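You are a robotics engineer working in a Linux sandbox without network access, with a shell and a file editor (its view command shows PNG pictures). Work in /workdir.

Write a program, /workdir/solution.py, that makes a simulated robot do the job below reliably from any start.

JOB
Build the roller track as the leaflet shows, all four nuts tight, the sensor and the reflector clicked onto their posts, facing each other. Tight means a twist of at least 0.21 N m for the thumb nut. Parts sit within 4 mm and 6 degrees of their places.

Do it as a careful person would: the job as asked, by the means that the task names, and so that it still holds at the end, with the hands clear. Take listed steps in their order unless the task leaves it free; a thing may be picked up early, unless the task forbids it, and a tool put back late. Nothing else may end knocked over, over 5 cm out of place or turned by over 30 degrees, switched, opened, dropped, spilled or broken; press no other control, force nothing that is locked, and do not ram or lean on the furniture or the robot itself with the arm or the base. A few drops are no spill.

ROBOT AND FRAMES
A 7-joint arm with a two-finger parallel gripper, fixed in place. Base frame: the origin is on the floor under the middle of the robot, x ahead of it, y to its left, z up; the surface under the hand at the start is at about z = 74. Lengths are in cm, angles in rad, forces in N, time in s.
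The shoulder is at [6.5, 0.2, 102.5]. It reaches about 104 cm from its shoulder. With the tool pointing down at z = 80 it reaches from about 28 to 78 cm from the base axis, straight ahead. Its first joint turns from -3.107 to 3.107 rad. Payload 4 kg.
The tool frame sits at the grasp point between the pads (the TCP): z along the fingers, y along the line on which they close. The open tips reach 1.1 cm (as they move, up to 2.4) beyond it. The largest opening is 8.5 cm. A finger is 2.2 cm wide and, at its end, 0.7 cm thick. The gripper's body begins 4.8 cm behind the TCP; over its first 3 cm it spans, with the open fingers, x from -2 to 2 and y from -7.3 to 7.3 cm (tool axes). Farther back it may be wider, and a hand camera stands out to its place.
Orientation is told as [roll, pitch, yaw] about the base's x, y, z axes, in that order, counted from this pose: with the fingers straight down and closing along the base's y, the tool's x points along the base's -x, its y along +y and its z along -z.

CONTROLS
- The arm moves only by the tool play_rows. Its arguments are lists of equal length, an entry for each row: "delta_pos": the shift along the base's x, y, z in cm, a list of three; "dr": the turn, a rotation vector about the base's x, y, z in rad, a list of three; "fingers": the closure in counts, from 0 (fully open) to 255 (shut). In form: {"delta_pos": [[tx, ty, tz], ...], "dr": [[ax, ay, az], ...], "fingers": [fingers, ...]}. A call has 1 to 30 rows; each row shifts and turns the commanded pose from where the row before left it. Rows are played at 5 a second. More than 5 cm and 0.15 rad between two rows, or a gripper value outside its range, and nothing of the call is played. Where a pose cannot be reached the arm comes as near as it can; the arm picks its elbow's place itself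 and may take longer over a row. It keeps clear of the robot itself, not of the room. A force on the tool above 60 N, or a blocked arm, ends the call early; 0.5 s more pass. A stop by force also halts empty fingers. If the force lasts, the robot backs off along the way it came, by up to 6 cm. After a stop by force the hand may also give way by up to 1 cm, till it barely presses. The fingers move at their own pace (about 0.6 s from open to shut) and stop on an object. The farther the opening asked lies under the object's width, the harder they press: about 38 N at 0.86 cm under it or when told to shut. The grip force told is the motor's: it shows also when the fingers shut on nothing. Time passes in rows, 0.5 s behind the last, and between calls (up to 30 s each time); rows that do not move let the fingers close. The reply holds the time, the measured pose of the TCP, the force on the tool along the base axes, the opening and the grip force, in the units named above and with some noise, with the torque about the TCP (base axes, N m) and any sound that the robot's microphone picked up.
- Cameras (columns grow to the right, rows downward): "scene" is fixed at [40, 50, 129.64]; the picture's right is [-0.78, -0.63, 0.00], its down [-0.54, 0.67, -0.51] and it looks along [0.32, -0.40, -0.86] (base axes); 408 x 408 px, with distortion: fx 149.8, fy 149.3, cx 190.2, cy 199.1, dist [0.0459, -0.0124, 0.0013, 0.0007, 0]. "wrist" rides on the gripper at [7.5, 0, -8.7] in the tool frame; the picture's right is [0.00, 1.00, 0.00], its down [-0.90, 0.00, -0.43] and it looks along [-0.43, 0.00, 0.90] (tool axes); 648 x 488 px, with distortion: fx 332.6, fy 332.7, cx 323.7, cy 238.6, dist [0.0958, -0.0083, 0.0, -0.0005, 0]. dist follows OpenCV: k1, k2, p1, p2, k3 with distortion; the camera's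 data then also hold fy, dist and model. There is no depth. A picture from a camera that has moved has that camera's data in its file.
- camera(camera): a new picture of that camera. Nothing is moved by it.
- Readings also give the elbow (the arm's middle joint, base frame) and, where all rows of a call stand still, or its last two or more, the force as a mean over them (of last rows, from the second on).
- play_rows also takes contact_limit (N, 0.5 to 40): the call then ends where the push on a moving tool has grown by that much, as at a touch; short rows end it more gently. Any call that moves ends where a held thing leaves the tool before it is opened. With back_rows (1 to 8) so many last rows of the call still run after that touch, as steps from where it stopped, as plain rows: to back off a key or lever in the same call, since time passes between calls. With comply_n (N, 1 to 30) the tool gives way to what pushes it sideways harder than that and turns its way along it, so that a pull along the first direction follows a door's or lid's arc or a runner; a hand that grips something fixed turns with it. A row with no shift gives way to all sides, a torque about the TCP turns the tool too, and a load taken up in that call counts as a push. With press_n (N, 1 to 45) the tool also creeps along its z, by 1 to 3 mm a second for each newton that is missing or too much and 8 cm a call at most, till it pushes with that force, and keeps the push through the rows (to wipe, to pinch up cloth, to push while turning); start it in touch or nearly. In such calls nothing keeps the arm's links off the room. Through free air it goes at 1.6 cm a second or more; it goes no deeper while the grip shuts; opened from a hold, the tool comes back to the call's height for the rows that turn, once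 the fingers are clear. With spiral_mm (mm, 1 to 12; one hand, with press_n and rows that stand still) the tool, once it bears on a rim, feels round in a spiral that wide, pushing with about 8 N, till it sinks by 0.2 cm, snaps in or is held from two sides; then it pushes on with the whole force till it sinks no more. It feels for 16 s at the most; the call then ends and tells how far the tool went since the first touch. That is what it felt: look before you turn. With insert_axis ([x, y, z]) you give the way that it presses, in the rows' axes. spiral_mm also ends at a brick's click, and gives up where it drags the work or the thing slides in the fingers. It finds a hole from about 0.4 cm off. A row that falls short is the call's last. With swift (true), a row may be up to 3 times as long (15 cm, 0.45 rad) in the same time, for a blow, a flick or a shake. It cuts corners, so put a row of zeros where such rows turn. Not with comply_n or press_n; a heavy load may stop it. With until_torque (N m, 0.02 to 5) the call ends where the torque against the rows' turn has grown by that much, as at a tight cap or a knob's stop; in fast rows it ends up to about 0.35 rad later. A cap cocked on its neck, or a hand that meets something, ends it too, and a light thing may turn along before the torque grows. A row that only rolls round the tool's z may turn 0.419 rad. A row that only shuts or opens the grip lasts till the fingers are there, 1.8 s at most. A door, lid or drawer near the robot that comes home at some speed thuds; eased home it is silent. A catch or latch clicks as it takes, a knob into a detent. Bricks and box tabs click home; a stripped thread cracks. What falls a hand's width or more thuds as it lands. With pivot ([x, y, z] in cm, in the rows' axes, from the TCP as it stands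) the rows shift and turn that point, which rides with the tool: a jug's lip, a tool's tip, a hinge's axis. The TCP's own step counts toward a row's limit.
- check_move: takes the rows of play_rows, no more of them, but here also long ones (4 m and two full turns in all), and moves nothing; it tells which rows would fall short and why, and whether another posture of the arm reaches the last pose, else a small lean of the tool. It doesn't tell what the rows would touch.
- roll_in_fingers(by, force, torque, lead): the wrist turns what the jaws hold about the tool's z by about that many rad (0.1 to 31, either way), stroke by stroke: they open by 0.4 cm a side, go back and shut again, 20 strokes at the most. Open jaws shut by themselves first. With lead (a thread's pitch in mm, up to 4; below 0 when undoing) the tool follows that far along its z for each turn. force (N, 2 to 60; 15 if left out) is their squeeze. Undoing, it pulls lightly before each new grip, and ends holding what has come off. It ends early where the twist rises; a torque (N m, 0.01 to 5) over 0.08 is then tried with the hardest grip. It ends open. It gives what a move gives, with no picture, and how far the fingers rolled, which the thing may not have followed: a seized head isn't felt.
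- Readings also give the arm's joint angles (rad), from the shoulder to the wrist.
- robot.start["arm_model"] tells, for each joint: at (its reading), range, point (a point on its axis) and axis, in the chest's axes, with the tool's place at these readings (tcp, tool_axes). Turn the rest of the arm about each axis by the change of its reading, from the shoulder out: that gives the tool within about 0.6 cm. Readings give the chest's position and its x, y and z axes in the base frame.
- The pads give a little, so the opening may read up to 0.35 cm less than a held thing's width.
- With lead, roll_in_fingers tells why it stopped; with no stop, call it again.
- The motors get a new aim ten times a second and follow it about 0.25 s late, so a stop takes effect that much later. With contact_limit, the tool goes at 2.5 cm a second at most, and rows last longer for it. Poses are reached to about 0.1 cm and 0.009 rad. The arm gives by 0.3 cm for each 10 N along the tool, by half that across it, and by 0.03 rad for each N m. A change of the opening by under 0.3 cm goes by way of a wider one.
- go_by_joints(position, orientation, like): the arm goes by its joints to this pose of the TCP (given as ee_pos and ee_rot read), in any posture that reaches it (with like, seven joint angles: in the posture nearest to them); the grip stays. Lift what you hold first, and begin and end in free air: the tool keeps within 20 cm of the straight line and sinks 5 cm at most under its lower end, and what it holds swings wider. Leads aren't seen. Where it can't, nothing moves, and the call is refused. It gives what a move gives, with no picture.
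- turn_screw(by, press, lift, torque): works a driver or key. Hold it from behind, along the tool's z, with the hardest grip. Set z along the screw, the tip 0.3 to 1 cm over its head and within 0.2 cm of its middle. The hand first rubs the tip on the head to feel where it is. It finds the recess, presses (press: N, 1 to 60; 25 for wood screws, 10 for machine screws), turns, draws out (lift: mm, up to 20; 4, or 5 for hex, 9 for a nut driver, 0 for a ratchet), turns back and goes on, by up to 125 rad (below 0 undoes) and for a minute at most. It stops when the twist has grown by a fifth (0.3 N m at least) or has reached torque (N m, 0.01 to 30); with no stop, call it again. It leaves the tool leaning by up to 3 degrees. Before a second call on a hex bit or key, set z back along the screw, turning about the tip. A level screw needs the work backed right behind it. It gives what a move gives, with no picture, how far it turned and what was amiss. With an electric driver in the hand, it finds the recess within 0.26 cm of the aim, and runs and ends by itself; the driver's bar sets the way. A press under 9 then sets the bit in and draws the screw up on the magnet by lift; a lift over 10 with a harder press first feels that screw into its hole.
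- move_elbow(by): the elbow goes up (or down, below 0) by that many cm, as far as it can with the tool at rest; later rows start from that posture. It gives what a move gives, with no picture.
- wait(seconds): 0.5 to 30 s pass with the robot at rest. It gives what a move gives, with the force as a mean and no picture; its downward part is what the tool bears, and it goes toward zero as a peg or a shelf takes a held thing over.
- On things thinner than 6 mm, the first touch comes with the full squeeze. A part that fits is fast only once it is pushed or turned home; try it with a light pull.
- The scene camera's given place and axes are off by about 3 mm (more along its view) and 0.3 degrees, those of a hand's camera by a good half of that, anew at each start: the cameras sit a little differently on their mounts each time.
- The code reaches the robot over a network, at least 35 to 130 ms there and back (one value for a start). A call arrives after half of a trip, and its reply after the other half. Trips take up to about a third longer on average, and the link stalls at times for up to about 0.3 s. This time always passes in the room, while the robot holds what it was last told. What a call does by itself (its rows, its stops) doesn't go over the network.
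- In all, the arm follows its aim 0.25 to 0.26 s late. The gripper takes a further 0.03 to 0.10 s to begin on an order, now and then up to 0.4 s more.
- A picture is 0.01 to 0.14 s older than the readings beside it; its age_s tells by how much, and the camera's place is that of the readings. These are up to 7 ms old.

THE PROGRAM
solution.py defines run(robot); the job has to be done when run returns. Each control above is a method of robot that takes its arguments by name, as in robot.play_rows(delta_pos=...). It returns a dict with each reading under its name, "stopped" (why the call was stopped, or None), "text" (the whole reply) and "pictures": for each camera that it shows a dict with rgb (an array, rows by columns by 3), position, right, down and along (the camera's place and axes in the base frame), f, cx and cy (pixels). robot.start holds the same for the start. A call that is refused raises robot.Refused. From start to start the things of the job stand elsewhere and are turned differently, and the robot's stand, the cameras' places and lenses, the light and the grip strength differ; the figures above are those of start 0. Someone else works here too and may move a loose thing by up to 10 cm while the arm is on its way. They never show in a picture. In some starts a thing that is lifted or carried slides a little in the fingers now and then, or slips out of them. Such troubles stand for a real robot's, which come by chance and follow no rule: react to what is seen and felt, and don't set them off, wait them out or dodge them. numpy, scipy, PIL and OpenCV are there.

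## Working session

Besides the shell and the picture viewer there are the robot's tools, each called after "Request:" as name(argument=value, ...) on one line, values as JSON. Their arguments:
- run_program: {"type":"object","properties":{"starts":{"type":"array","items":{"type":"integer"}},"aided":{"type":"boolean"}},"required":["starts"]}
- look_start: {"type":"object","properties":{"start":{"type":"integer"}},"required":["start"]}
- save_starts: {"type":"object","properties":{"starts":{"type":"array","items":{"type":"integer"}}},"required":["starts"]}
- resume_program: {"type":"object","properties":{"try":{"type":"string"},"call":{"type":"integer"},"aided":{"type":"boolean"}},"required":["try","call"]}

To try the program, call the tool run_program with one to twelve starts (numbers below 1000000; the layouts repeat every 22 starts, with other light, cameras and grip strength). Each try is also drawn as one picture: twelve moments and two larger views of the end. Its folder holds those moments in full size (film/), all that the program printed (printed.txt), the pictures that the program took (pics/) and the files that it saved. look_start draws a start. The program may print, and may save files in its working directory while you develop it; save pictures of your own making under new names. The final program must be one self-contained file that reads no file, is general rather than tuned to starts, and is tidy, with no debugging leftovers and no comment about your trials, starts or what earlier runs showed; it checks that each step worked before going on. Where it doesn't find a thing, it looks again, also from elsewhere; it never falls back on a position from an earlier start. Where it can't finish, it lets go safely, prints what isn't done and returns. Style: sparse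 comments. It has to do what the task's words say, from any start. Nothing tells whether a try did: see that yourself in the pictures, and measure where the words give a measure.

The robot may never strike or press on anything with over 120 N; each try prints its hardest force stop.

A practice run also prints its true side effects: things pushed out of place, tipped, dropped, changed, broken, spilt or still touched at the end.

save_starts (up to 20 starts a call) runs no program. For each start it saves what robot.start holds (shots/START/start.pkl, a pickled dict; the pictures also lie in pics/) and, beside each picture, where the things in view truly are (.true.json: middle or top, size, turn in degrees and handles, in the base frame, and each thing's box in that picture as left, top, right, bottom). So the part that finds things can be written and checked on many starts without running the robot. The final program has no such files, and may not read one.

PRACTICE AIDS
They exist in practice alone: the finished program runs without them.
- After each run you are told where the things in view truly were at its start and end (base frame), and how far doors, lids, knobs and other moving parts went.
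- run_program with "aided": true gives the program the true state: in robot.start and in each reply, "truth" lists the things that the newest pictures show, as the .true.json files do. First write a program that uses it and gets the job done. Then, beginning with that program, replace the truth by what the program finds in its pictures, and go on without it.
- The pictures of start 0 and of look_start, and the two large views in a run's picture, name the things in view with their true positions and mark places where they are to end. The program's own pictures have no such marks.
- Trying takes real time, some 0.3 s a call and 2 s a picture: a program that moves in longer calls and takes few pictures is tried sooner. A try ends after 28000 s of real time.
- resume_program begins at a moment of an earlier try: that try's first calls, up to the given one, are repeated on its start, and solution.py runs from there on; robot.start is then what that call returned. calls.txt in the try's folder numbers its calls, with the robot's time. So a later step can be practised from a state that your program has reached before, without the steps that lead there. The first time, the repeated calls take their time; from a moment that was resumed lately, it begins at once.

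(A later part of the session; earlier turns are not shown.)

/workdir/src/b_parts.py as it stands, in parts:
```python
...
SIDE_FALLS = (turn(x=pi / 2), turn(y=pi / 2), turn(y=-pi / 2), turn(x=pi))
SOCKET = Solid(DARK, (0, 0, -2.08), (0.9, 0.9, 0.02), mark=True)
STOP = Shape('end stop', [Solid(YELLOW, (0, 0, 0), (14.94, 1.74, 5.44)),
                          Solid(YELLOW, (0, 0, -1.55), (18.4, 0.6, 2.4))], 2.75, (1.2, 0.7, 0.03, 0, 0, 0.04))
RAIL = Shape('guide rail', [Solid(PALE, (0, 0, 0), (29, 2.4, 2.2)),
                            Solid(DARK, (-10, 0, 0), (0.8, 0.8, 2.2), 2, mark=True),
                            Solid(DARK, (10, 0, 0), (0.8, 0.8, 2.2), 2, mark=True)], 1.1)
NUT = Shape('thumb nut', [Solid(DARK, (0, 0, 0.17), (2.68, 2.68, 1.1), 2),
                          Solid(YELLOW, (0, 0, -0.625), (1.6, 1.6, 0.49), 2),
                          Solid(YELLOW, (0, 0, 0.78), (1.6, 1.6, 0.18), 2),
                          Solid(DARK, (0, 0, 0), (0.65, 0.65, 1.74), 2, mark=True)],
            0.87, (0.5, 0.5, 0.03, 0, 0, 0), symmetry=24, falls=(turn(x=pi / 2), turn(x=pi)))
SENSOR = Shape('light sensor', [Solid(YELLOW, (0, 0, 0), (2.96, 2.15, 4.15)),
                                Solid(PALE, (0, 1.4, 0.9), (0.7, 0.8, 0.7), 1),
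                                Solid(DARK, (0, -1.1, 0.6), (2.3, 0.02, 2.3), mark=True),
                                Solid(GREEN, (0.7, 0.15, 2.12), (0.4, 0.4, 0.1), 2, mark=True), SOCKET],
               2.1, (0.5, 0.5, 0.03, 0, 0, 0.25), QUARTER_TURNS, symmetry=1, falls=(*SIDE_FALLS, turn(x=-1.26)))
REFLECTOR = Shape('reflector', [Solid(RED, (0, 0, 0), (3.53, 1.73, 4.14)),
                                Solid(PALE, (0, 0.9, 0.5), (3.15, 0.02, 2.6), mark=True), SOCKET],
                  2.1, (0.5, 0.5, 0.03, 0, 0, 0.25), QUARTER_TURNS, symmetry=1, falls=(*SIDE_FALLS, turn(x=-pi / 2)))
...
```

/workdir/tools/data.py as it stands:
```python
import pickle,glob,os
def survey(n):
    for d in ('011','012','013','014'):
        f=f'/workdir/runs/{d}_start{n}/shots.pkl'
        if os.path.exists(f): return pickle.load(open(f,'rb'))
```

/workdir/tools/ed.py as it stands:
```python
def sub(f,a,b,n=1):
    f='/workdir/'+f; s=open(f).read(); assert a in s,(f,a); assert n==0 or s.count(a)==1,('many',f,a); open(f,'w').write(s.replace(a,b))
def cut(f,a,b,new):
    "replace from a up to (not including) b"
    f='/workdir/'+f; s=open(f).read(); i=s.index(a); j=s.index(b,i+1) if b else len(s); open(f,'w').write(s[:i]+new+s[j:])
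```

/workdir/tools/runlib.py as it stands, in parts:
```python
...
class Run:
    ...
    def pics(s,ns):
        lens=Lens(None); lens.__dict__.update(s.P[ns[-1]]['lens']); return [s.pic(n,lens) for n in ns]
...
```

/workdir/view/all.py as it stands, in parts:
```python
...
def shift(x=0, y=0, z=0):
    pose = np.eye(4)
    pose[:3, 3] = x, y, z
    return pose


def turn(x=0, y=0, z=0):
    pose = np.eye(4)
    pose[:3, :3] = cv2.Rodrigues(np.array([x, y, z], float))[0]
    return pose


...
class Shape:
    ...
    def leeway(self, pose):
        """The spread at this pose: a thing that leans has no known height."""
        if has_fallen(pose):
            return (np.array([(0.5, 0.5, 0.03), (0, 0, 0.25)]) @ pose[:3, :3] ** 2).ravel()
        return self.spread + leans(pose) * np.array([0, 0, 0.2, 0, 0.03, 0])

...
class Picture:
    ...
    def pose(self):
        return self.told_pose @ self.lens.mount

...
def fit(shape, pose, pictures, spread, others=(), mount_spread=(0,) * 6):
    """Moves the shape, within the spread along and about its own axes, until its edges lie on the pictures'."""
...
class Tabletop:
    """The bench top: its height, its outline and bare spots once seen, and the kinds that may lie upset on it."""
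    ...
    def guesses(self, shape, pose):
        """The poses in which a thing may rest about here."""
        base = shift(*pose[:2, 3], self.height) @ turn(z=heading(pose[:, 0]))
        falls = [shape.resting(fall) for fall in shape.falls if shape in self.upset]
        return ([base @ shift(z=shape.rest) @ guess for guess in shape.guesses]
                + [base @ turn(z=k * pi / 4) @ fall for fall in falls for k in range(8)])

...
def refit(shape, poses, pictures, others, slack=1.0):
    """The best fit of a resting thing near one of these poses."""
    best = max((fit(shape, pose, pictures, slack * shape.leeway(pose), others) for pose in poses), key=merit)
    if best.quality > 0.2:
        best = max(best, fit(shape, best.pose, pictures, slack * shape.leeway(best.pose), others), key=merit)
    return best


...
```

```bash
cd /workdir && awk '/======== reflector/{f=1} f' runs/024_start131/log.txt | grep -v "  pic " | head -120 | cut -c1-260
```

```text
 1455.3 > mount ======== reflector
 1459.6    .399 play_rows [-5.78, 39.97, -7.08, 16]  [42.33, 61.57, 90.15] F [0.7, -1.0, 0.1] Mz -0.01 w 8.53 j3/7 0.023 -0.6  
 1466.0    .401 play_rows [-2.74, 1.11, -1.63, 28]  [39.52, 62.75, 88.51] F [-0.6, 0.2, 0.1] Mz -0.01 w 8.53 j3/7 -0.216 1.684  
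 1466.0 > inspect light sensor q0.71 [43.41, 62.13, 76.1] yaw 116 err [0.02, -0.02, -0.0] yaw 116.0 tilt 0
 1470.3    .403 play_rows [3.63, -0.91, -7.05, 14]  [43.16, 61.78, 81.55] F [0.8, -0.3, 0.2] Mz -0.02 w 4.37 j3/7 -0.265 0.99  
 1470.3   fit pick light sensor pic [79] q 0.62 [43.35, 62.19, 76.1] moved [0.09, 0.03, -0.0] [0.0, 0.0, 0.006] err [-0.05, 0.05, -0.0] yaw 116.0 tilt 0
 1471.2    .405 play_rows [-0.07, 0.12, -0.09, 1]  [43.08, 61.93, 81.39] F [0.7, 0.1, 0.7] Mz 0.03 w 4.37 j3/7 -0.264 0.99  
 1473.7    .406 play_rows [0.01, -0.03, -2.93, 10] {'contact_limit': 4.0} [43.07, 61.91, 78.44] F [-1.2, -0.5, 0.1] Mz 0.0 w 4.37 j3/7 -0.26 0.991  
 1474.7    .407 play_rows [0.0, 0.0, 0.0, 1]  [43.08, 61.92, 78.51] F [-0.1, 0.9, -0.1] Mz 0.01 w 2.91 j3/7 -0.26 0.991  
 1475.9    .408 play_rows [0.0, 0.0, 3.0, 3]  [42.99, 61.91, 81.57] F [0.6, 0.7, -0.3] Mz -0.02 w 2.91 j3/7 -0.262 0.991  
 1475.9 > pick cost 0.5 opening 4.4 hold [-0.12, 0.36, 2.41] [72.14, 78.46, 0.08, -0.05, 1.0]
 1478.7    .409 play_rows [1.22, -5.59, 4.04, 30]  [43.33, 60.54, 85.52] F [-0.1, -0.8, -1.2] Mz 0.01 w 0.0 j3/7 -0.155 0.293 stopped in row 11: the held thing left the tool; the commanded pose is now the measured one 
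 1478.7 !! travel the light sensor slipped out of the fingers
 1480.4    .410 play_rows [0.0, 0.0, 4.0, 5]  [43.29, 60.51, 89.53] F [-0.6, -0.7, -0.4] Mz 0.0 w 0.0 j3/7 -0.154 0.298  
 1487.5    .411 play_rows [1.24, -2.14, -1.53, 29]  [44.5, 58.44, 88.0] F [0.2, -1.2, -0.2] Mz -0.01 w 8.55 j3/7 0.15 -2.22  
 1492.2    .413 play_rows [0.29, 0.91, 0.0, 20]  [44.85, 59.29, 88.08] F [0.4, 0.9, -0.3] Mz -0.01 w 8.55 j3/7 0.021 -0.761  
 1496.9    .415 play_rows [-4.69, 2.84, -0.08, 20]  [40.19, 62.17, 87.96] F [0.6, -0.3, -0.1] Mz 0.06 w 8.55 j3/7 -0.105 0.75  
 1501.4    .417 play_rows [-0.77, -0.73, 0.04, 19]  [39.33, 61.55, 87.92] F [0.1, -0.4, 0.5] Mz 0.02 w 8.55 j3/7 -0.264 2.194  
 1509.7    .419 play_rows [-2.15, 3.95, 10.18, 26]  [37.13, 65.51, 98.01] F [-0.2, 1.0, -0.3] Mz 0.01 w 8.55 j3/7 0.096 0.059  
 1512.2    .421 play_rows [12.03, -7.21, 0.09, 9]  [49.17, 58.27, 98.16] F [0.4, 1.0, -0.4] Mz 0.0 w 8.55 j3/7 0.157 0.082  
 1512.2 > inspect q0.00 MOVED
 1521.3    .423 play_rows [-9.24, -1.01, -10.16, 26]  [39.9, 57.26, 87.98] F [-0.1, -0.1, 0.3] Mz -0.05 w 8.55 j3/7 0.553 -2.053  
 1525.8    .425 play_rows [1.94, 3.92, 0.02, 19]  [41.85, 61.21, 87.99] F [0.6, -0.1, -0.2] Mz -0.01 w 8.55 j3/7 0.363 -0.703  
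 1530.3    .427 play_rows [-5.0, 2.63, 0.01, 19]  [36.9, 63.82, 87.98] F [0.3, 0.3, -0.8] Mz 0.02 w 8.55 j3/7 0.213 0.791  
 1534.8    .429 play_rows [-2.24, -3.75, 0.02, 19]  [34.64, 60.05, 87.97] F [0.4, -0.5, 0.0] Mz -0.02 w 8.55 j3/7 0.014 2.265  
 1543.3    .431 play_rows [-2.42, 3.94, 9.1, 26]  [32.24, 64.04, 97.08] F [-0.3, 0.7, 0.1] Mz 0.01 w 8.55 j3/7 0.504 0.305  
 1545.8    .433 play_rows [12.31, -6.63, -0.01, 9]  [44.47, 57.44, 97.0] F [0.2, 0.0, -0.5] Mz -0.03 w 8.55 j3/7 0.548 0.337  
 1545.8 > inspect light sensor q0.50 [38.47, 61.85, 75.48] yaw 0 err [-0.46, 0.74, 0.08] yaw 92.0 tilt 90
 1555.6    .435 play_rows [-8.2, 4.66, -17.03, 15]  [36.37, 62.04, 80.06] F [0.2, 1.0, 0.0] Mz 0.03 w 4.38 j3/7 1.382 -1.316  
 1560.1    .436 move_elbo  {'by': 20} [36.4, 62.03, 80.09] F [0.3, -0.2, 0.0] Mz 0.03 w 4.38 j3/7 0.023 -2.281  {'out of reach, approached as far as the arm can': 'row 1'}
 1560.1   fit pick light sensor pic [92] q 0.22 [38.39, 61.94, 75.48] moved [-0.0, 0.09, 0.08] [-0.023, -0.0, 0.0] err [-0.54, 0.83, 0.08] yaw 92.0 tilt 90
 1561.1    .438 play_rows [-0.21, 0.21, -0.12, 1]  [36.15, 62.23, 79.9] F [0.5, -0.4, -0.4] Mz 0.02 w 4.38 j3/7 0.021 -2.271  
 1564.3    .439 play_rows [0.04, 0.01, -3.72, 13] {'contact_limit': 4.0} [36.12, 62.24, 76.12] F [-0.7, -0.1, 0.0] Mz 0.02 w 4.38 j3/7 0.038 -2.318  
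 1565.8    .440 play_rows [0.0, 0.0, 0.0, 1]  [36.11, 62.25, 76.16] F [0.6, 0.5, -0.9] Mz -0.01 w 3.92 j3/7 0.038 -2.318  
 1566.7    .441 play_rows [0.0, 0.0, 0.0, 1]  [36.1, 62.25, 76.15] F [-0.3, -0.5, 0.8] Mz 0.02 w 4.39 j3/7 0.038 -2.318  
 1566.7 !! pick the fingers missed the light sensor
 1568.3    .442 play_rows [0.0, 0.0, 4.0, 5]  [36.08, 62.31, 80.15] F [-0.7, 0.6, -0.2] Mz -0.02 w 4.39 j3/7 0.012 -2.276  
 1574.9    .443 play_rows [22.97, -40.69, 16.73, 30]  [59.06, 21.6, 96.85] F [-0.7, -0.2, 0.1] Mz 0.0 w 8.47 j3/7 -0.145 -2.316  
 1576.3    .444 play_rows [0.75, -1.38, 0.62, 4]  [59.81, 20.19, 97.5] F [-0.4, -0.2, 0.0] Mz 0.0 w 8.47 j3/7 -0.138 -2.33  
 1580.8    .446 play_rows [2.49, 1.13, 0.0, 19]  [62.31, 21.3, 97.47] F [0.2, -0.1, 0.4] Mz 0.0 w 8.47 j3/7 -0.457 -0.953  
 1585.3    .448 play_rows [-1.09, 2.68, 0.03, 19]  [61.26, 23.95, 97.46] F [0.4, -1.0, 0.3] Mz 0.03 w 8.47 j3/7 -0.796 0.463  
 1589.8    .450 play_rows [-2.58, -0.94, 0.04, 19]  [58.73, 23.02, 97.48] F [-0.6, 0.0, -0.6] Mz -0.03 w 8.47 j3/7 -1.093 1.81  
 1592.7    .451 move_elbo  {'by': 20} [58.66, 23.08, 97.43] F [0.6, -0.7, -1.0] Mz 0.0 w 8.47 j3/7 0.045 2.293  {'out of reach, approached as far as the arm can': 'row 1'}
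 1592.7   fit measure_frame frame pic [93, 94, 95, 96] q 0.38 [60.5, 22.13, 74.0] moved [0.0, 0.03, 0.0] [0.0, 0.0, -0.002] err [-0.0, 0.03, 0.0] yaw -90.0 tilt 0
 1599.7    .453 play_rows [-10.03, 24.91, -6.44, 30]  [48.72, 47.93, 91.0] F [0.6, 0.3, 0.6] Mz 0.02 w 8.47 j3/7 0.592 -0.586  
 1603.5    .454 play_rows [-8.84, 10.21, -2.99, 16]  [39.9, 58.12, 88.03] F [0.1, 0.1, -0.3] Mz -0.01 w 8.47 j3/7 0.777 -1.993  
 1608.0    .456 play_rows [1.41, 3.37, -0.03, 19]  [41.29, 61.45, 88.16] F [0.7, -0.8, 0.8] Mz 0.0 w 8.47 j3/7 0.564 -0.674  
 1612.5    .458 play_rows [-4.94, 2.63, -0.16, 19]  [36.4, 64.09, 87.88] F [-0.3, 0.0, 0.3] Mz 0.02 w 8.47 j3/7 0.475 0.836  
 1617.0    .460 play_rows [-1.89, -3.13, 0.12, 19]  [34.45, 60.99, 88.1] F [-1.4, 0.0, -0.2] Mz 0.0 w 8.47 j3/7 0.326 2.374  
 1625.5    .462 play_rows [-2.42, 3.88, 9.38, 26]  [32.09, 64.94, 97.54] F [-0.1, -0.7, -0.6] Mz -0.02 w 8.47 j3/7 0.752 0.421  
 1628.0    .464 play_rows [12.33, -6.55, -0.06, 9]  [44.46, 58.41, 97.53] F [0.8, -0.2, -0.3] Mz 0.02 w 8.47 j3/7 0.805 0.452  
 1628.0 > inspect light sensor q0.52 [39.03, 62.61, 75.48] yaw 0 err [-0.29, 0.76, 0.08] yaw 81.0 tilt 90
 1628.0 !! mount no way was found to grip the light sensor
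 1633.5    .466 play_rows [0.0, 0.0, 4.0, 5]  [44.39, 58.27, 101.51] F [-0.3, -1.0, 0.3] Mz -0.02 w 8.47 j3/7 0.819 0.405  
 1639.5    .467 play_rows [-3.96, 0.59, -13.51, 26]  [40.38, 58.9, 88.04] F [-0.5, 0.7, 0.1] Mz 0.01 w 8.47 j3/7 1.073 -1.958  
 1642.1    .468 move_elbo  {'by': 20} [40.4, 58.91, 88.07] F [-1.1, -0.5, 0.0] Mz -0.03 w 8.47 j3/7 0.117 -2.22  {'out of reach, approached as far as the arm can': 'row 1'}
 1646.7    .470 play_rows [1.1, 2.46, -0.07, 19]  [41.5, 61.33, 88.0] F [0.2, 0.0, -0.1] Mz 0.02 w 8.47 j3/7 -0.03 -0.764  
 1651.2    .472 play_rows [-4.88, 2.62, 0.0, 19]  [36.65, 63.9, 88.08] F [0.1, 0.0, 0.4] Mz 0.01 w 8.47 j3/7 -0.152 0.74  
 1655.6    .474 play_rows [-1.5, -2.26, -0.08, 19]  [35.03, 61.68, 87.85] F [0.5, 0.2, -0.2] Mz 0.02 w 8.47 j3/7 -0.349 2.15  
 1663.9    .476 play_rows [-2.34, 3.88, 9.63, 26]  [32.71, 65.55, 97.54] F [0.1, -0.5, 0.3] Mz 0.05 w 8.47 j3/7 0.054 0.033  
 1666.3    .478 play_rows [12.34, -6.51, -0.06, 9]  [45.01, 59.12, 97.43] F [-0.8, -0.1, 0.5] Mz 0.01 w 8.47 j3/7 0.082 0.051  
 1666.3 > inspect light sensor q0.52 [38.99, 62.6, 75.48] yaw 0 err [-0.33, 0.75, 0.08] yaw 81.0 tilt 90
 1675.2    .480 play_rows [-8.15, 4.08, -17.46, 16]  [36.89, 63.2, 79.97] F [0.5, -0.2, 0.4] Mz 0.03 w 4.4 j3/7 1.0 -1.721  
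 1677.8    .481 move_elbo  {'by': 20} [36.91, 63.15, 79.96] F [-0.4, -0.3, 1.1] Mz 0.02 w 4.4 j3/7 0.239 -2.084  {'out of reach, approached as far as the arm can': 'row 1'}
 1677.8   fit pick light sensor pic [109] q 0.20 [38.97, 62.8, 75.48] moved [0.0, 0.19, 0.05] [-0.044, -0.0, -0.0] err [-0.36, 0.95, 0.08] yaw 81.0 tilt 90
 1677.8 !! pick the light sensor is not where it was
 1679.5    .483 play_rows [0.0, 0.0, 4.0, 5]  [36.89, 63.13, 83.99] F [-0.4, -0.2, 0.1] Mz -0.03 w 4.4 j3/7 0.241 -2.039  
 1685.7    .484 play_rows [3.5, -4.28, 4.01, 25]  [40.43, 58.83, 87.89] F [-0.1, -0.2, 0.5] Mz -0.01 w 8.53 j3/7 -0.115 -2.292  
 1690.2    .486 play_rows [1.05, 2.56, 0.11, 19]  [41.48, 61.4, 88.09] F [0.3, -0.3, -0.2] Mz -0.01 w 8.53 j3/7 -0.234 -0.794  
 1694.7    .488 play_rows [-4.89, 2.56, -0.09, 19]  [36.54, 63.98, 87.91] F [-0.2, 0.1, 0.6] Mz 0.0 w 8.53 j3/7 -0.332 0.714  
 1699.2    .490 play_rows [-1.43, -2.35, 0.09, 19]  [35.05, 61.58, 88.13] F [1.5, 0.3, 0.0] Mz -0.01 w 8.53 j3/7 -0.572 2.08  
 1707.6    .492 play_rows [-2.4, 3.97, 9.35, 26]  [32.78, 65.59, 97.53] F [-0.1, 0.3, 0.3] Mz 0.0 w 8.53 j3/7 -0.166 -0.093  
 1710.1    .494 play_rows [12.24, -6.55, -0.05, 9]  [44.93, 59.02, 97.59] F [0.1, -0.8, 0.7] Mz -0.03 w 8.53 j3/7 -0.134 -0.068  
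 1710.1 > inspect light sensor q0.57 [39.01, 62.6, 75.48] yaw 0 err [-0.31, 0.75, 0.08] yaw 81.0 tilt 90
 1719.0    .496 play_rows [-8.06, 4.15, -17.62, 16]  [36.84, 63.25, 79.91] F [-0.3, -0.2, -0.2] Mz -0.05 w 4.44 j3/7 0.777 -1.857  
 1719.0   fit pick light sensor pic [116] q 0.23 [38.92, 62.8, 75.48] moved [-0.0, 0.19, 0.11] [-0.054, 0.0, -0.0] err [-0.41, 0.95, 0.08] yaw 81.0 tilt 90
 1719.9    .498 play_rows [-0.03, 0.24, 0.06, 1]  [36.93, 63.45, 80.04] F [0.4, 0.6, -0.7] Mz -0.04 w 4.44 j3/7 0.771 -1.848  
 1720.7    .499 play_rows [-0.12, 0.04, -0.07, 1]  [36.75, 63.46, 79.91] F [0.5, -0.2, 0.5] Mz 0.04 w 4.44 j3/7 0.771 -1.852  
 1723.8    .500 play_rows [0.06, 0.03, -3.73, 13] {'contact_limit': 4.0} [36.78, 63.48, 76.13] F [-0.8, -1.0, 0.1] Mz 0.02 w 4.44 j3/7 0.763 -1.878  
 1724.8    .501 play_rows [0.0, 0.0, 0.0, 1]  [36.77, 63.46, 76.13] F [0.3, -0.5, 0.3] Mz -0.03 w 3.91 j3/7 0.761 -1.878  
 1725.8    .502 play_rows [0.0, 0.0, 0.0, 1]  [36.77, 63.47, 76.13] F [0.5, 0.2, -0.2] Mz 0.04 w 4.42 j3/7 0.761 -1.878  
 1725.8 !! pick the fingers missed the light sensor
 1727.3    .503 play_rows [0.0, 0.0, 4.0, 5]  [36.76, 63.5, 80.08] F [-0.5, 0.1, -0.7] Mz -0.03 w 4.42 j3/7 0.766 -1.84  
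 1734.7    .504 play_rows [23.06, -43.26, 17.42, 30]  [59.76, 20.23, 97.42] F [0.7, 0.5, -0.4] Mz -0.03 w 8.52 j3/7 0.646 -2.0  
 1735.8    .505 play_rows [0.0, 0.0, 0.0, 3]  [59.76, 20.23, 97.43] F [0.2, -1.1, -0.5] Mz 0.0 w 8.52 j3/7 0.646 -2.0  
 1740.3    .507 play_rows [2.57, 1.09, 0.07, 19]  [62.24, 21.43, 97.46] F [-0.4, 0.5, 0.6] Mz 0.0 w 8.52 j3/7 0.291 -0.665  
 1745.0    .509 play_rows [-0.99, 2.55, 0.04, 20]  [61.3, 23.95, 97.48] F [-0.1, 0.2, -0.4] Mz -0.02 w 8.52 j3/7 -0.07 0.747  
 1749.6    .511 play_rows [-2.6, -0.94, 0.02, 19]  [58.64, 22.99, 97.46] F [0.0, -0.7, -0.1] Mz 0.0 w 8.52 j3/7 -0.389 2.117  
 1749.6   fit measure_frame frame pic [117, 118, 119, 120] q 0.39 [60.48, 22.12, 74.0] moved [0.01, -0.02, 0.0] [0.0, 0.0, 0.0] err [-0.02, 0.02, 0.0] yaw -90.0 tilt 0
 1757.5    .513 play_rows [-9.53, 25.47, -6.46, 30]  [49.17, 48.37, 91.14] F [-0.3, 0.1, -0.4] Mz 0.02 w 8.52 j3/7 0.182 -0.747  
 1761.5    .514 play_rows [-8.79, 10.6, -3.0, 16]  [40.38, 58.93, 88.13] F [-0.1, 0.3, -0.2] Mz -0.01 w 8.52 j3/7 0.386 -2.126  
 1765.9    .516 play_rows [0.96, 2.54, -0.13, 19]  [41.3, 61.57, 88.05] F [-0.4, -0.5, 0.3] Mz 0.0 w 8.52 j3/7 0.22 -0.728  
 1770.4    .518 play_rows [-4.85, 2.46, -0.05, 19]  [36.44, 63.99, 88.04] F [0.0, -0.3, 0.0] Mz 0.02 w 8.52 j3/7 0.072 0.773  
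 1774.9    .520 play_rows [-1.4, -2.16, -0.04, 19]  [34.99, 61.91, 87.98] F [0.5, 0.4, -0.6] Mz 0.0 w 8.52 j3/7 -0.073 2.231  
 1783.2    .522 play_rows [-2.42, 3.83, 9.5, 26]  [32.64, 65.64, 97.44] F [0.9, 0.0, -0.3] Mz 0.02 w 8.52 j3/7 0.375 0.216  
 1785.7    .524 play_rows [12.31, -6.39, 0.04, 9]  [44.96, 59.36, 97.44] F [-0.1, 0.1, 1.3] Mz 0.02 w 8.52 j3/7 0.387 0.23  
 1785.7 > inspect light sensor q0.44 [39.57, 63.4, 75.08] yaw -116 err [-0.24, 0.8, -0.32] yaw 72.0 tilt 90
 1785.7 !! mount no way was found to grip the light sensor
 1792.3    .526 play_rows [0.0, 0.0, 4.0, 5]  [44.93, 59.36, 101.38] F [-0.3, -0.5, 0.4] Mz -0.01 w 8.52 j3/7 0.429 0.218  
 1798.2    .527 play_rows [-3.97, 0.29, -13.38, 26]  [40.89, 59.67, 87.94] F [0.4, 0.4, -0.5] Mz -0.01 w 8.52 j3/7 0.749 -2.065  
 1802.7    .529 play_rows [0.68, 1.67, 0.06, 19]  [41.61, 61.27, 87.98] F [-0.6, 0.5, -0.1] Mz 0.0 w 8.52 j3/7 0.578 -0.674  
 1807.2    .531 play_rows [-4.87, 2.62, 0.02, 19]  [36.74, 63.93, 87.95] F [-0.8, -0.5, -0.2] Mz -0.01 w 8.52 j3/7 0.489 0.846  
 1811.7    .533 play_rows [-1.05, -1.49, 0.05, 19]  [35.64, 62.42, 87.97] F [-0.1, -1.2, 0.0] Mz -0.01 w 8.52 j3/7 0.34 2.354  
 1819.9    .535 play_rows [-2.41, 3.95, 9.11, 26]  [33.2, 66.44, 97.03] F [0.1, 0.7, 0.9] Mz -0.02 w 8.52 j3/7 0.759 0.414  
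 1822.4    .537 play_rows [12.39, -6.61, 0.05, 9]  [45.7, 59.78, 97.01] F [-1.3, 0.8, -0.2] Mz -0.03 w 8.52 j3/7 0.794 0.419  
 1822.4 > inspect light sensor q0.43 [39.74, 63.49, 75.48] yaw 154 err [-0.07, 0.89, 0.08] yaw 72.0 tilt 90
 1832.1    .539 play_rows [-4.35, 2.38, -16.8, 18]  [41.27, 62.1, 80.32] F [-0.8, -0.2, -0.5] Mz -0.03 w 4.4 j3/7 0.117 1.899  
 1832.1   fit pick light sensor pic [133] q 0.41 [39.6, 63.35, 75.48] moved [0.0, 0.18, -0.09] [0.049, -0.0, 0.0] err [-0.21, 0.75, 0.08] yaw 72.0 tilt 90
 1833.3    .541 play_rows [-0.36, -0.32, -0.11, 1]  [40.9, 61.79, 80.15] F [0.2, 0.3, -0.2] Mz -0.01 w 4.4 j3/7 0.119 1.897  
 1836.5    .542 play_rows [0.37, 0.31, -3.73, 13] {'contact_limit': 4.0} [41.3, 62.04, 76.4] F [0.0, 0.3, -0.3] Mz 0.0 w 4.4 j3/7 0.129 1.812  
 1838.0    .543 play_rows [0.0, 0.0, 0.0, 1]  [41.29, 62.03, 76.44] F [-1.1, -1.4, -0.5] Mz -0.02 w 3.69 j3/7 0.129 1.813  
 1838.9    .544 play_rows [0.0, 0.0, 0.0, 1]  [41.29, 62.03, 76.44] F [-0.7, 0.1, -0.5] Mz 0.03 w 4.46 j3/7 0.129 1.813  
 1838.9 !! pick the fingers missed the light sensor
 1840.5    .545 play_rows [-0.36, -0.32, 4.0, 5]  [40.92, 61.66, 80.44] F [0.3, 0.1, -0.7] Mz 0.01 w 4.46 j3/7 0.133 1.892  
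 1847.2    .546 play_rows [0.06, -1.64, 6.0, 30]  [40.92, 60.13, 86.33] F [0.1, 0.3, 0.0] Mz -0.01 w 8.47 j3/7 0.717 -1.204  
 1849.8    .547 play_rows [0.01, -0.42, 1.56, 10]  [40.95, 59.64, 87.93] F [-0.2, -1.1, -0.1] Mz -0.02 w 8.47 j3/7 0.899 -2.028  
 1854.2    .549 play_rows [0.66, 1.67, 0.07, 19]  [41.66, 61.29, 87.95] F [0.2, -0.7, 0.9] Mz -0.02 w 8.47 j3/7 0.728 -0.66  
 1858.7    .551 play_rows [-4.87, 2.58, 0.05, 19]  [36.77, 63.92, 87.99] F [0.3, 0.2, -1.3] Mz 0.01 w 8.47 j3/7 0.637 0.855  
 1863.2    .553 play_rows [-1.05, -1.52, 0.01, 19]  [35.71, 62.37, 87.94] F [0.1, 0.5, 0.5] Mz -0.01 w 8.47 j3/7 0.539 2.405  
 1871.4    .555 play_rows [-2.44, 3.96, 9.54, 26]  [33.31, 66.36, 97.42] F [-0.7, -0.1, 0.1] Mz -0.01 w 8.47 j3/7 0.918 0.475  
```

```bash
cd /workdir/tools && cat runlib.py t_crop.py; grep -n "  pic " ../runs/024_start131/log.txt | sed -n 78,95p
```

```text
from lib import *
SHN={s.name:s for s in (STEEL,BRAKE,STOP,RAIL,NUT,SENSOR,REFLECTOR,FRAME,STAND,LEAFLET,SNAG,RACK)}
def stream(f):
    out=[]
    with open(f,'rb') as h:
        while True:
            try: out.append(pickle.load(h))
            except Exception: return out
class Run:
    def __init__(s,name):
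        s.dir=glob.glob(f'/workdir/runs/{name}')[0]; s.P=stream(s.dir+'/pics.pkl'); s.F=stream(s.dir+'/fits.pkl')
    def pic(s,n,lens=None):
        r=s.P[n]; d=dict(r['data']); d['rgb']=cv2.imdecode(d['rgb'],1)[...,::-1]
        if lens is None: lens=Lens(None); lens.__dict__.update(r['lens'])
        p=Picture(d,lens,r['width']); p.raw=d['rgb']; p.truth=r['truth']; p.number=n; p.known=s.things(r['known']); p.t=r['t']; return p
    def pics(s,ns):
        lens=Lens(None); lens.__dict__.update(s.P[ns[-1]]['lens']); return [s.pic(n,lens) for n in ns]
    def things(s,l): return [Thing(SHN[a],b) for a,b in l]
def label(im,t):
    im=np.ascontiguousarray(im); cv2.putText(im,str(t),(4,16),0,.5,(0,0,0),3); cv2.putText(im,str(t),(4,16),0,.5,(0,255,255),1); return im
def sheet(ims,cols,name='view/v.png'):
    h=max(i.shape[0] for i in ims); w=max(i.shape[1] for i in ims); rows=-(-len(ims)//cols); o=np.zeros((rows*h,cols*w,3),np.uint8)
    for k,i in enumerate(ims): o[k//cols*h:k//cols*h+i.shape[0],k%cols*w:k%cols*w+i.shape[1]]=i
    cv2.imwrite('/workdir/'+name,o)
if __name__=='__main__':
    # runlib.py RUN "[pic numbers]" [scale] [cols] : pictures with the last fit made on each
    R=Run(sys.argv[1]); ims=[]; s=float(sys.argv[3]) if len(sys.argv)>3 else 1
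    for n in eval(sys.argv[2]):
        p=R.pic(n); F=[f for f in R.F if n in f['pics']]
        T=[Thing(SHN[f['shape']],f['found']) for f in F] if 'raw' not in sys.argv else []
        if 'known' in sys.argv: T=[t for t in p.known if t.shape is not STAND]
        ims.append(label(draw(p,T,s),f"{n} t{p.t:.0f} "+' '.join(f['who'] for f in F)))
    sheet(ims,int(sys.argv[4]) if len(sys.argv)>4 and sys.argv[4].isdigit() else 2)
from runlib import *
# t_crop.py name "[(run,first pic),...]" : crops round the true fallen part in four pictures each
ims=[]
for run,n in eval(sys.argv[2]):
    R=Run(run)
    for k in range(n,n+4):
        p=R.pic(k); T=[t for t in p.truth if t['name']==sys.argv[1]]
        t=min(T,key=lambda t:norm(np.array(t['centre'])-p.tool[:3,3])-5*(t['tilt']>20)); c=p.project(np.array(t['centre'],float)).astype(int)
        h=int(sys.argv[3]); im=cv2.copyMakeBorder(np.uint8(p.raw[...,::-1]),h,h,h,h,0)[c[1]:c[1]+2*h,c[0]:c[0]+2*h]
        ims.append(label(cv2.resize(im,(230,230),interpolation=cv2.INTER_CUBIC),'%s %d t%d'%(run[-3:],k,t['tilt'])))
sheet(ims,4)
570: 1459.6   pic 77
572: 1466.0   pic 78
575: 1470.3   pic 79
586: 1487.5   pic 80
588: 1492.2   pic 81
590: 1496.9   pic 82
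592: 1501.4   pic 83
594: 1509.7   pic 84
596: 1512.2   pic 85
599: 1521.3   pic 86
601: 1525.8   pic 87
603: 1530.3   pic 88
605: 1534.8   pic 89
607: 1543.3   pic 90
609: 1545.8   pic 91
613: 1560.1   pic 92
623: 1576.3   pic 93
625: 1580.8   pic 94
```

```bash
cd /workdir/tools && OMP_NUM_THREADS=1 python runlib.py 024_start131 "[86,87,88,89,90,92]" 0.9 3 && python - <<'E'
from runlib import *
R=Run('024_start131')
for n in (86,92): print([t for t in R.P[n]['truth'] if 'sensor' in t['name']])
print([ (f['who'],np.round(f['found'],2)) for f in R.F if 92 in f['pics']])
E
```

```text
[{'name': 'light sensor', 'centre': [38.6, 61.1, 75.4], 'size': [3.0, 2.9, 4.2], 'yaw': 92.0, 'tilt': 90, 'foot_top_z': [73.4, 77.5]}]
[{'name': 'light sensor', 'centre': [38.6, 61.1, 75.4], 'size': [3.0, 2.9, 4.2], 'yaw': 92.0, 'tilt': 90, 'foot_top_z': [73.4, 77.5]}]
[('pick', array([[ 0.000e+00, -3.000e-02, -1.000e+00,  3.839e+01],
       [ 0.000e+00,  1.000e+00, -3.000e-02,  6.194e+01],
       [ 1.000e+00,  0.000e+00,  0.000e+00,  7.548e+01],
       [ 0.000e+00,  0.000e+00,  0.000e+00,  1.000e+00]]))]
```

View /workdir/view/v.png

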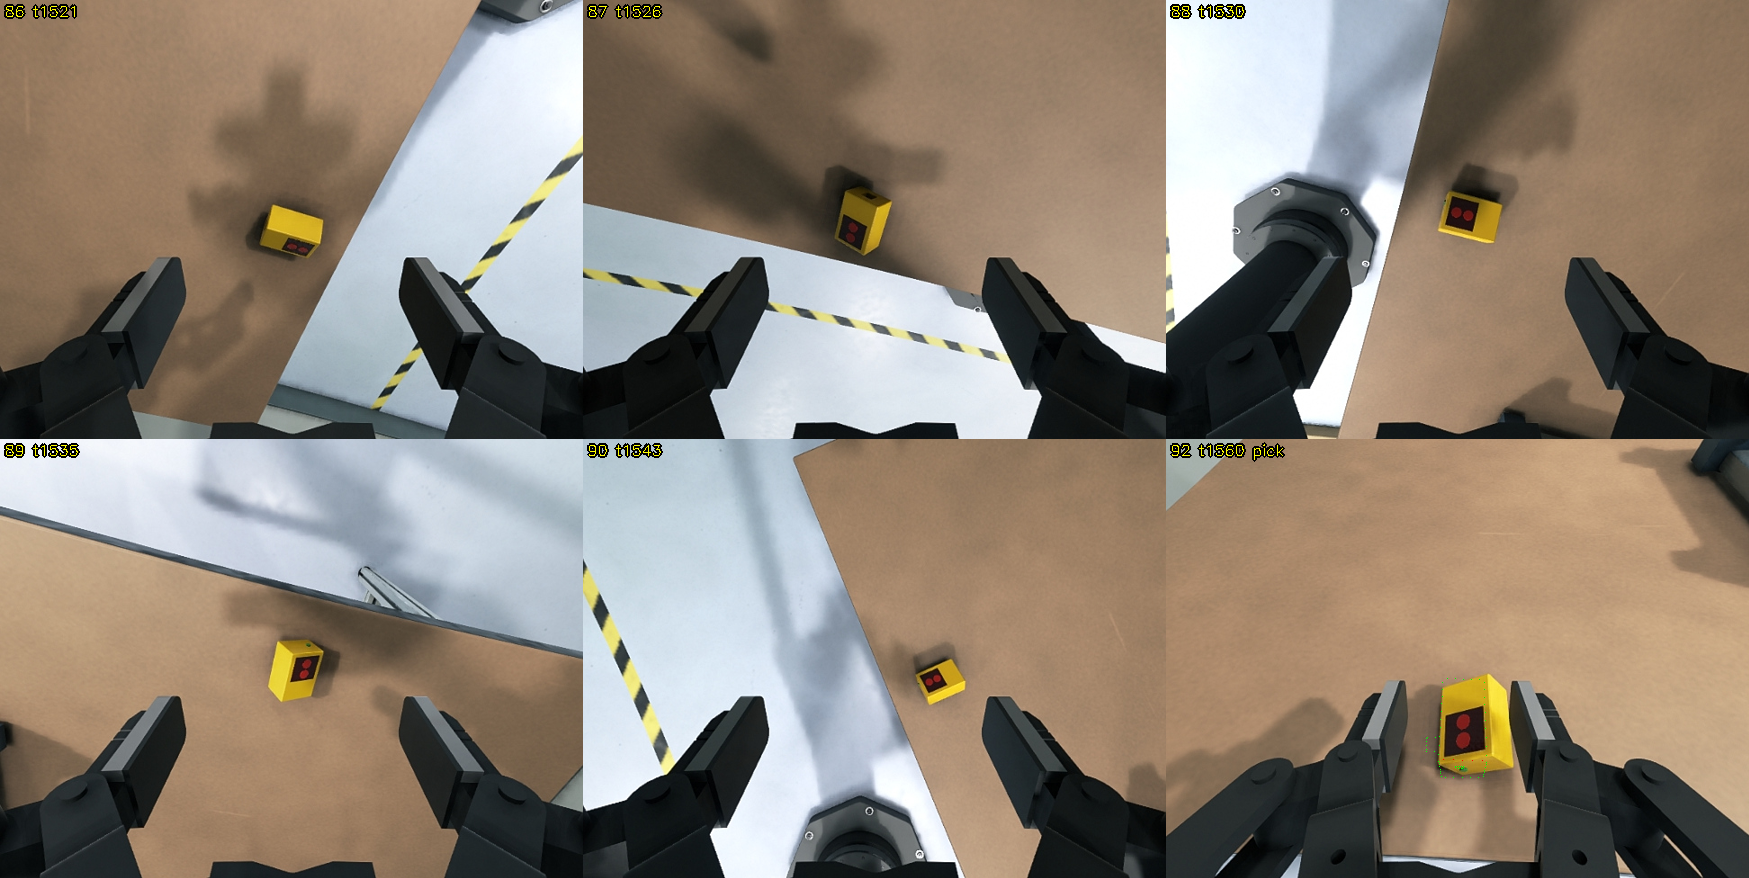

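```bash
cd /workdir/tools && cat t_fall.py lib.py
```

```text
# planner test: small parts in fallen poses at random free spots
from t_mover import *
rng=np.random.default_rng(int(sys.argv[2])); tot={}
for n in eval(sys.argv[1]):
    if n not in LAY: continue
    J=Fake(LAY[n]); J.built=list(PLACES[:9]); J.loose=[t for t in J.loose if t.shape in SMALL_PARTS]
    for place in (PLACES[9],PLACES[13],PLACES[14]):
        goals=seatings(place.shape,J.frame.pose@place.pose)
        t=next((t for t in J.loose if t.shape is place.shape),None)
        if t is None: continue
        for k,fall in enumerate(place.shape.falls):
            R=J.relief(t)
            for _ in range(200):
                c=t.place+rng.uniform(0,.8)*(J.frame.place-t.place)+rng.normal(0,3,3); c[2]=74
                u=Thing(t.shape,shift(*c)@turn(z=rng.uniform(0,2*pi))@t.shape.resting(fall))
                if R.clearance(apply(u.pose,u.shape.corners)*(1,1,0)+74*Z,.6)>0 and norm(apply(inv(J.frame.pose),c)/(17,11,1),np.inf)>1: break
            J.replace(t,u); steps=[]; t0=time.time()
            for _ in range(4):
                if J.plan(u,goals): break
                J.log=[]
                try: J.restage(u,goals)
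                except Mishap:
                    steps.append('NONE'); G=grasps(u,False,J.relief(u)); print(n,u.shape.name,k,len(steps),'at',apply(inv(J.frame.pose),u.place).round(0),'top dir %.0f'%np.degrees(wrap(heading(u.pose[:,2])-polar(u.pose)[0])),'r%.0f'%polar(u.pose)[1],len(G),sorted({round(float(np.arccos(-g.pick[2,2])),1) for g in G})); break
                v=Thing(u.shape,J.log[-1][1]); J.replace(u,v); u=v; steps.append('%.0f'%J.log[0][1])
            J.replace(u,t); key=(place.shape.name,k); tot.setdefault(key,[]).append('/'.join(steps)+('(r%.0f d%.0f)'%(polar(shift(*c))[1],-R.clearance(c[None],3)) if 'NONE' in steps else '')+('[%.0fs]'%(time.time()-t0) if time.time()-t0>15 else ''))
for k,v in tot.items(): print(k,*v)
import sys,glob,types,os
sys.path.insert(0,'/workdir/tools')
from data import *; from mont import mont
exec(compile(''.join(open(f).read() for f in sorted(glob.glob('/workdir/src/*.py'))),'/workdir/view/all.py','exec'))
open('/workdir/view/all.py','w').write(''.join(open(f).read() for f in sorted(glob.glob('/workdir/src/*.py'))))
import time,json,pickle
def toolof(st):
    T=shift(*st['ee_pos']); T[:3,:3]=Rotation.from_euler('xyz',st['ee_rot']).as_matrix()@np.diag([-1.,1,-1]); return T
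def pic(s,lens):
    if lens.on_tool is None: lens.on_tool=inv(toolof(s['state']))@camera_pose(s['pictures']['wrist'])
    p=Picture(s['pictures']['wrist'],lens,s['state']['grip_width']); p.raw=s['pictures']['wrist']['rgb']; p.tag=s.get('tag'); p.truth=s.get('truth'); return p
SH_={s.name:s for s in (STEEL,BRAKE,STOP,RAIL,NUT,SENSOR,REFLECTOR)}; SH_['track frame']=FRAME
def tthing(t):
    n=t['name']; T=shift(*t['centre'])@turn(z=np.radians(t['yaw']))
    if n=='track frame': T[2,3]=74
    if n=='end stop': T=T@turn(z=pi/2)
    if n=='light sensor': T=T@shift(y=-.33)
    return Thing(SH_[n],T)
def draw(p,things,s=1,crop=None,mask=False):
    im=cv2.resize(np.uint8(getattr(p,'raw',p.rgb))[...,::-1],None,fx=s,fy=s,interpolation=cv2.INTER_CUBIC); U=[]
    if mask:
        for c in cv2.findContours(np.uint8(p.free),cv2.RETR_LIST,cv2.CHAIN_APPROX_NONE)[0]: cv2.polylines(im,[np.int32(c*s)],True,(255,0,255))
    for t in things:
        e=p.edge_samples(t.shape,t.pose,[o for o in things if o is not t]); px,rim=e.pixels,e.rim; U.append(px)
        for a,r in zip(px,rim): cv2.circle(im,tuple(int(v) for v in((a+.5)*s-.5).round()),int(s>1.5),(0,255,0) if r else (0,0,255),-1)
    if crop and len(U[0]):
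        a=np.maximum((U[0].min(0)-crop)*s,0).astype(int); b=((U[0].max(0)+crop)*s).astype(int); im=im[a[1]:b[1],a[0]:b[0]]
    return im
```

```bash
cd /workdir/tools
python - <<'E'
from ed import *
sub('src/b_parts.py',"""SOCKET = Solid""","""PLUG_FALLS = (turn(x=-1.26), turn(x=-pi / 2) @ turn(z=0.57), turn(x=-pi / 2) @ turn(z=-0.57))
SOCKET = Solid""")
sub('src/b_parts.py',"falls=(*SIDE_FALLS, turn(x=-1.26)))","falls=SIDE_FALLS + PLUG_FALLS)")
E
OMP_NUM_THREADS=1 python - <<'E'
from runlib import *
for s in (SENSOR,REFLECTOR,NUT,STOP,RAIL):
    H=ConvexHull(s.corners); seen=[]
    for eq in H.equations:
        n,d=eq[:3],-eq[3]
        p=n*d
        if (H.equations[:,:3]@p+H.equations[:,3]<1e-6).all() and not any(norm(n-m)<.2 for m in seen):
            seen.append(n); print(s.name,n.round(2),round(d,2),'covered' if any(norm(-f[2,:3]-n)<.1 for f in (shift(),*s.falls)) else '')
R=Run('024_start131'); P=R.pics([86,87,88,89]); T=Tabletop(74.); T.upset={SENSOR}
t=refit(SENSOR,T.guesses(SENSOR,shift(38.47,61.85,75.5)),P,[]); print(t.quality,t.pose.round(2))
P=R.pics([92]); f=fit(SENSOR,t.pose,P,.3*SENSOR.leeway(t.pose)); print(f.quality,f.place)
E
OMP_NUM_THREADS=1 timeout 550 python t_fall.py "range(0,6)" 1
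```

```text
light sensor [-0. -1.  0.] 1.08 covered
light sensor [-1. -0. -0.] 1.48 covered
light sensor [-0.  0.  1.] 2.08 covered
light sensor [ 0.  0. -1.] 2.08 covered
light sensor [1. 0. 0.] 1.48 covered
light sensor [-0.    0.76  0.66] 2.17 
light sensor [-0.54  0.84  0.  ] 1.7 covered
light sensor [ 0.    0.96 -0.27] 1.59 covered
light sensor [0.54 0.84 0.  ] 1.7 covered
reflector [-0. -1.  0.] 0.86 covered
reflector [-1.  0. -0.] 1.76 covered
reflector [ 0.  0. -1.] 2.07 covered
reflector [-0. -0.  1.] 2.07 covered
reflector [ 0.  1. -0.] 0.86 covered
reflector [1. 0. 0.] 1.76 covered
thumb nut [ 1. -0. -0.] 1.34 
thumb nut [0.97 0.26 0.  ] 1.34 
thumb nut [0.87 0.5  0.  ] 1.34 
thumb nut [-0.5   0.87 -0.  ] 1.34 
thumb nut [-0.26  0.97  0.  ] 1.34 
thumb nut [ 0.26  0.97 -0.  ] 1.34 
thumb nut [0. 1. 0.] 1.34 
thumb nut [ 0.97 -0.26 -0.  ] 1.34 
thumb nut [ 0.71 -0.71  0.  ] 1.34 
thumb nut [ 0.87 -0.5   0.  ] 1.34 
thumb nut [ 0.5  -0.87 -0.  ] 1.34 
thumb nut [ 0.5   0.87 -0.  ] 1.34 
thumb nut [ 0.71  0.71 -0.  ] 1.34 
thumb nut [-0.87 -0.5  -0.  ] 1.34 
thumb nut [-0.97  0.26  0.  ] 1.34 
thumb nut [-0.26 -0.97  0.  ] 1.34 
thumb nut [-1. -0. -0.] 1.34 
thumb nut [-0.97 -0.26  0.  ] 1.34 
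thumb nut [-0.71  0.71  0.  ] 1.34 
thumb nut [-0.87  0.5   0.  ] 1.34 
thumb nut [-0. -1. -0.] 1.34 covered
thumb nut [ 0.26 -0.97 -0.  ] 1.34 
thumb nut [-0.71 -0.71  0.  ] 1.34 
thumb nut [-0.5  -0.87 -0.  ] 1.34 
thumb nut [-0.  0.  1.] 0.87 covered
thumb nut [ 0. -0. -1.] 0.87 covered
end stop [-0.  0.  1.] 2.72 
end stop [-0.  1. -0.] 0.87 
end stop [ 0. -1. -0.] 0.87 
end stop [ 0.  0. -1.] 2.75 covered
guide rail [ 0.  0. -1.] 1.1 covered
guide rail [-0. -1. -0.] 1.2 
guide rail [-1.  0.  0.] 14.5 
guide rail [ 1. -0. -0.] 14.5 
guide rail [ 0.  1. -0.] 1.2 
guide rail [-0.  0.  1.] 1.1 
0.6235920840241894 [[-3.000e-02  1.000e-02 -1.000e+00  3.857e+01]
 [ 8.400e-01 -5.400e-01 -3.000e-02  6.128e+01]
 [-5.400e-01 -8.400e-01  0.000e+00  7.578e+01]
 [ 0.000e+00  0.000e+00  0.000e+00  1.000e+00]]
0.6060804994194707 [38.51230723 61.33915069 75.73152779]
0 light sensor 6 1 at [-21. -10.   2.] top dir 139 r43 0 []
3 light sensor 1 1 at [24. 15.  1.] top dir -152 r55 0 []
5 light sensor 2 1 at [-24.  14.   1.] top dir 87 r81 0 []
5 light sensor 4 1 at [-19.   5.   2.] top dir 4 r70 0 []
('thumb nut', 0) 5/7 5 12/9 5 7/7 8
('thumb nut', 1) 14/5 14/6 14/6 15/7 19/9 14/6
('reflector', 0) 8 11 8/8 12 10/9 17
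('reflector', 1) 19 4 4 8 6 4
('reflector', 2) 7 10 5/5 6/4 6/4 3
('reflector', 3) 14/4 13/4 13/3 13/4 16/3 13/13
('reflector', 4) 10 12 8 10/14 12 8/13
('light sensor', 0) 7/13 7 7 11/8 15/12 21/7
('light sensor', 1) 5 10 5 NONE(r55 d2) 6/5 7/8
('light sensor', 2) 5 11 5 5/5 9/5 NONE(r81 d-0)
('light sensor', 3) 13/5 13/10 16/4 13/8 13/12 14/8
('light sensor', 4) 9 5 4 5 11/7 NONE(r70 d-0)
('light sensor', 5) 10/2 9/5 14 15/10 16/8 10/5
('light sensor', 6) NONE(r43 d-0) 18/4 13/2 13/10 10/4 14
```

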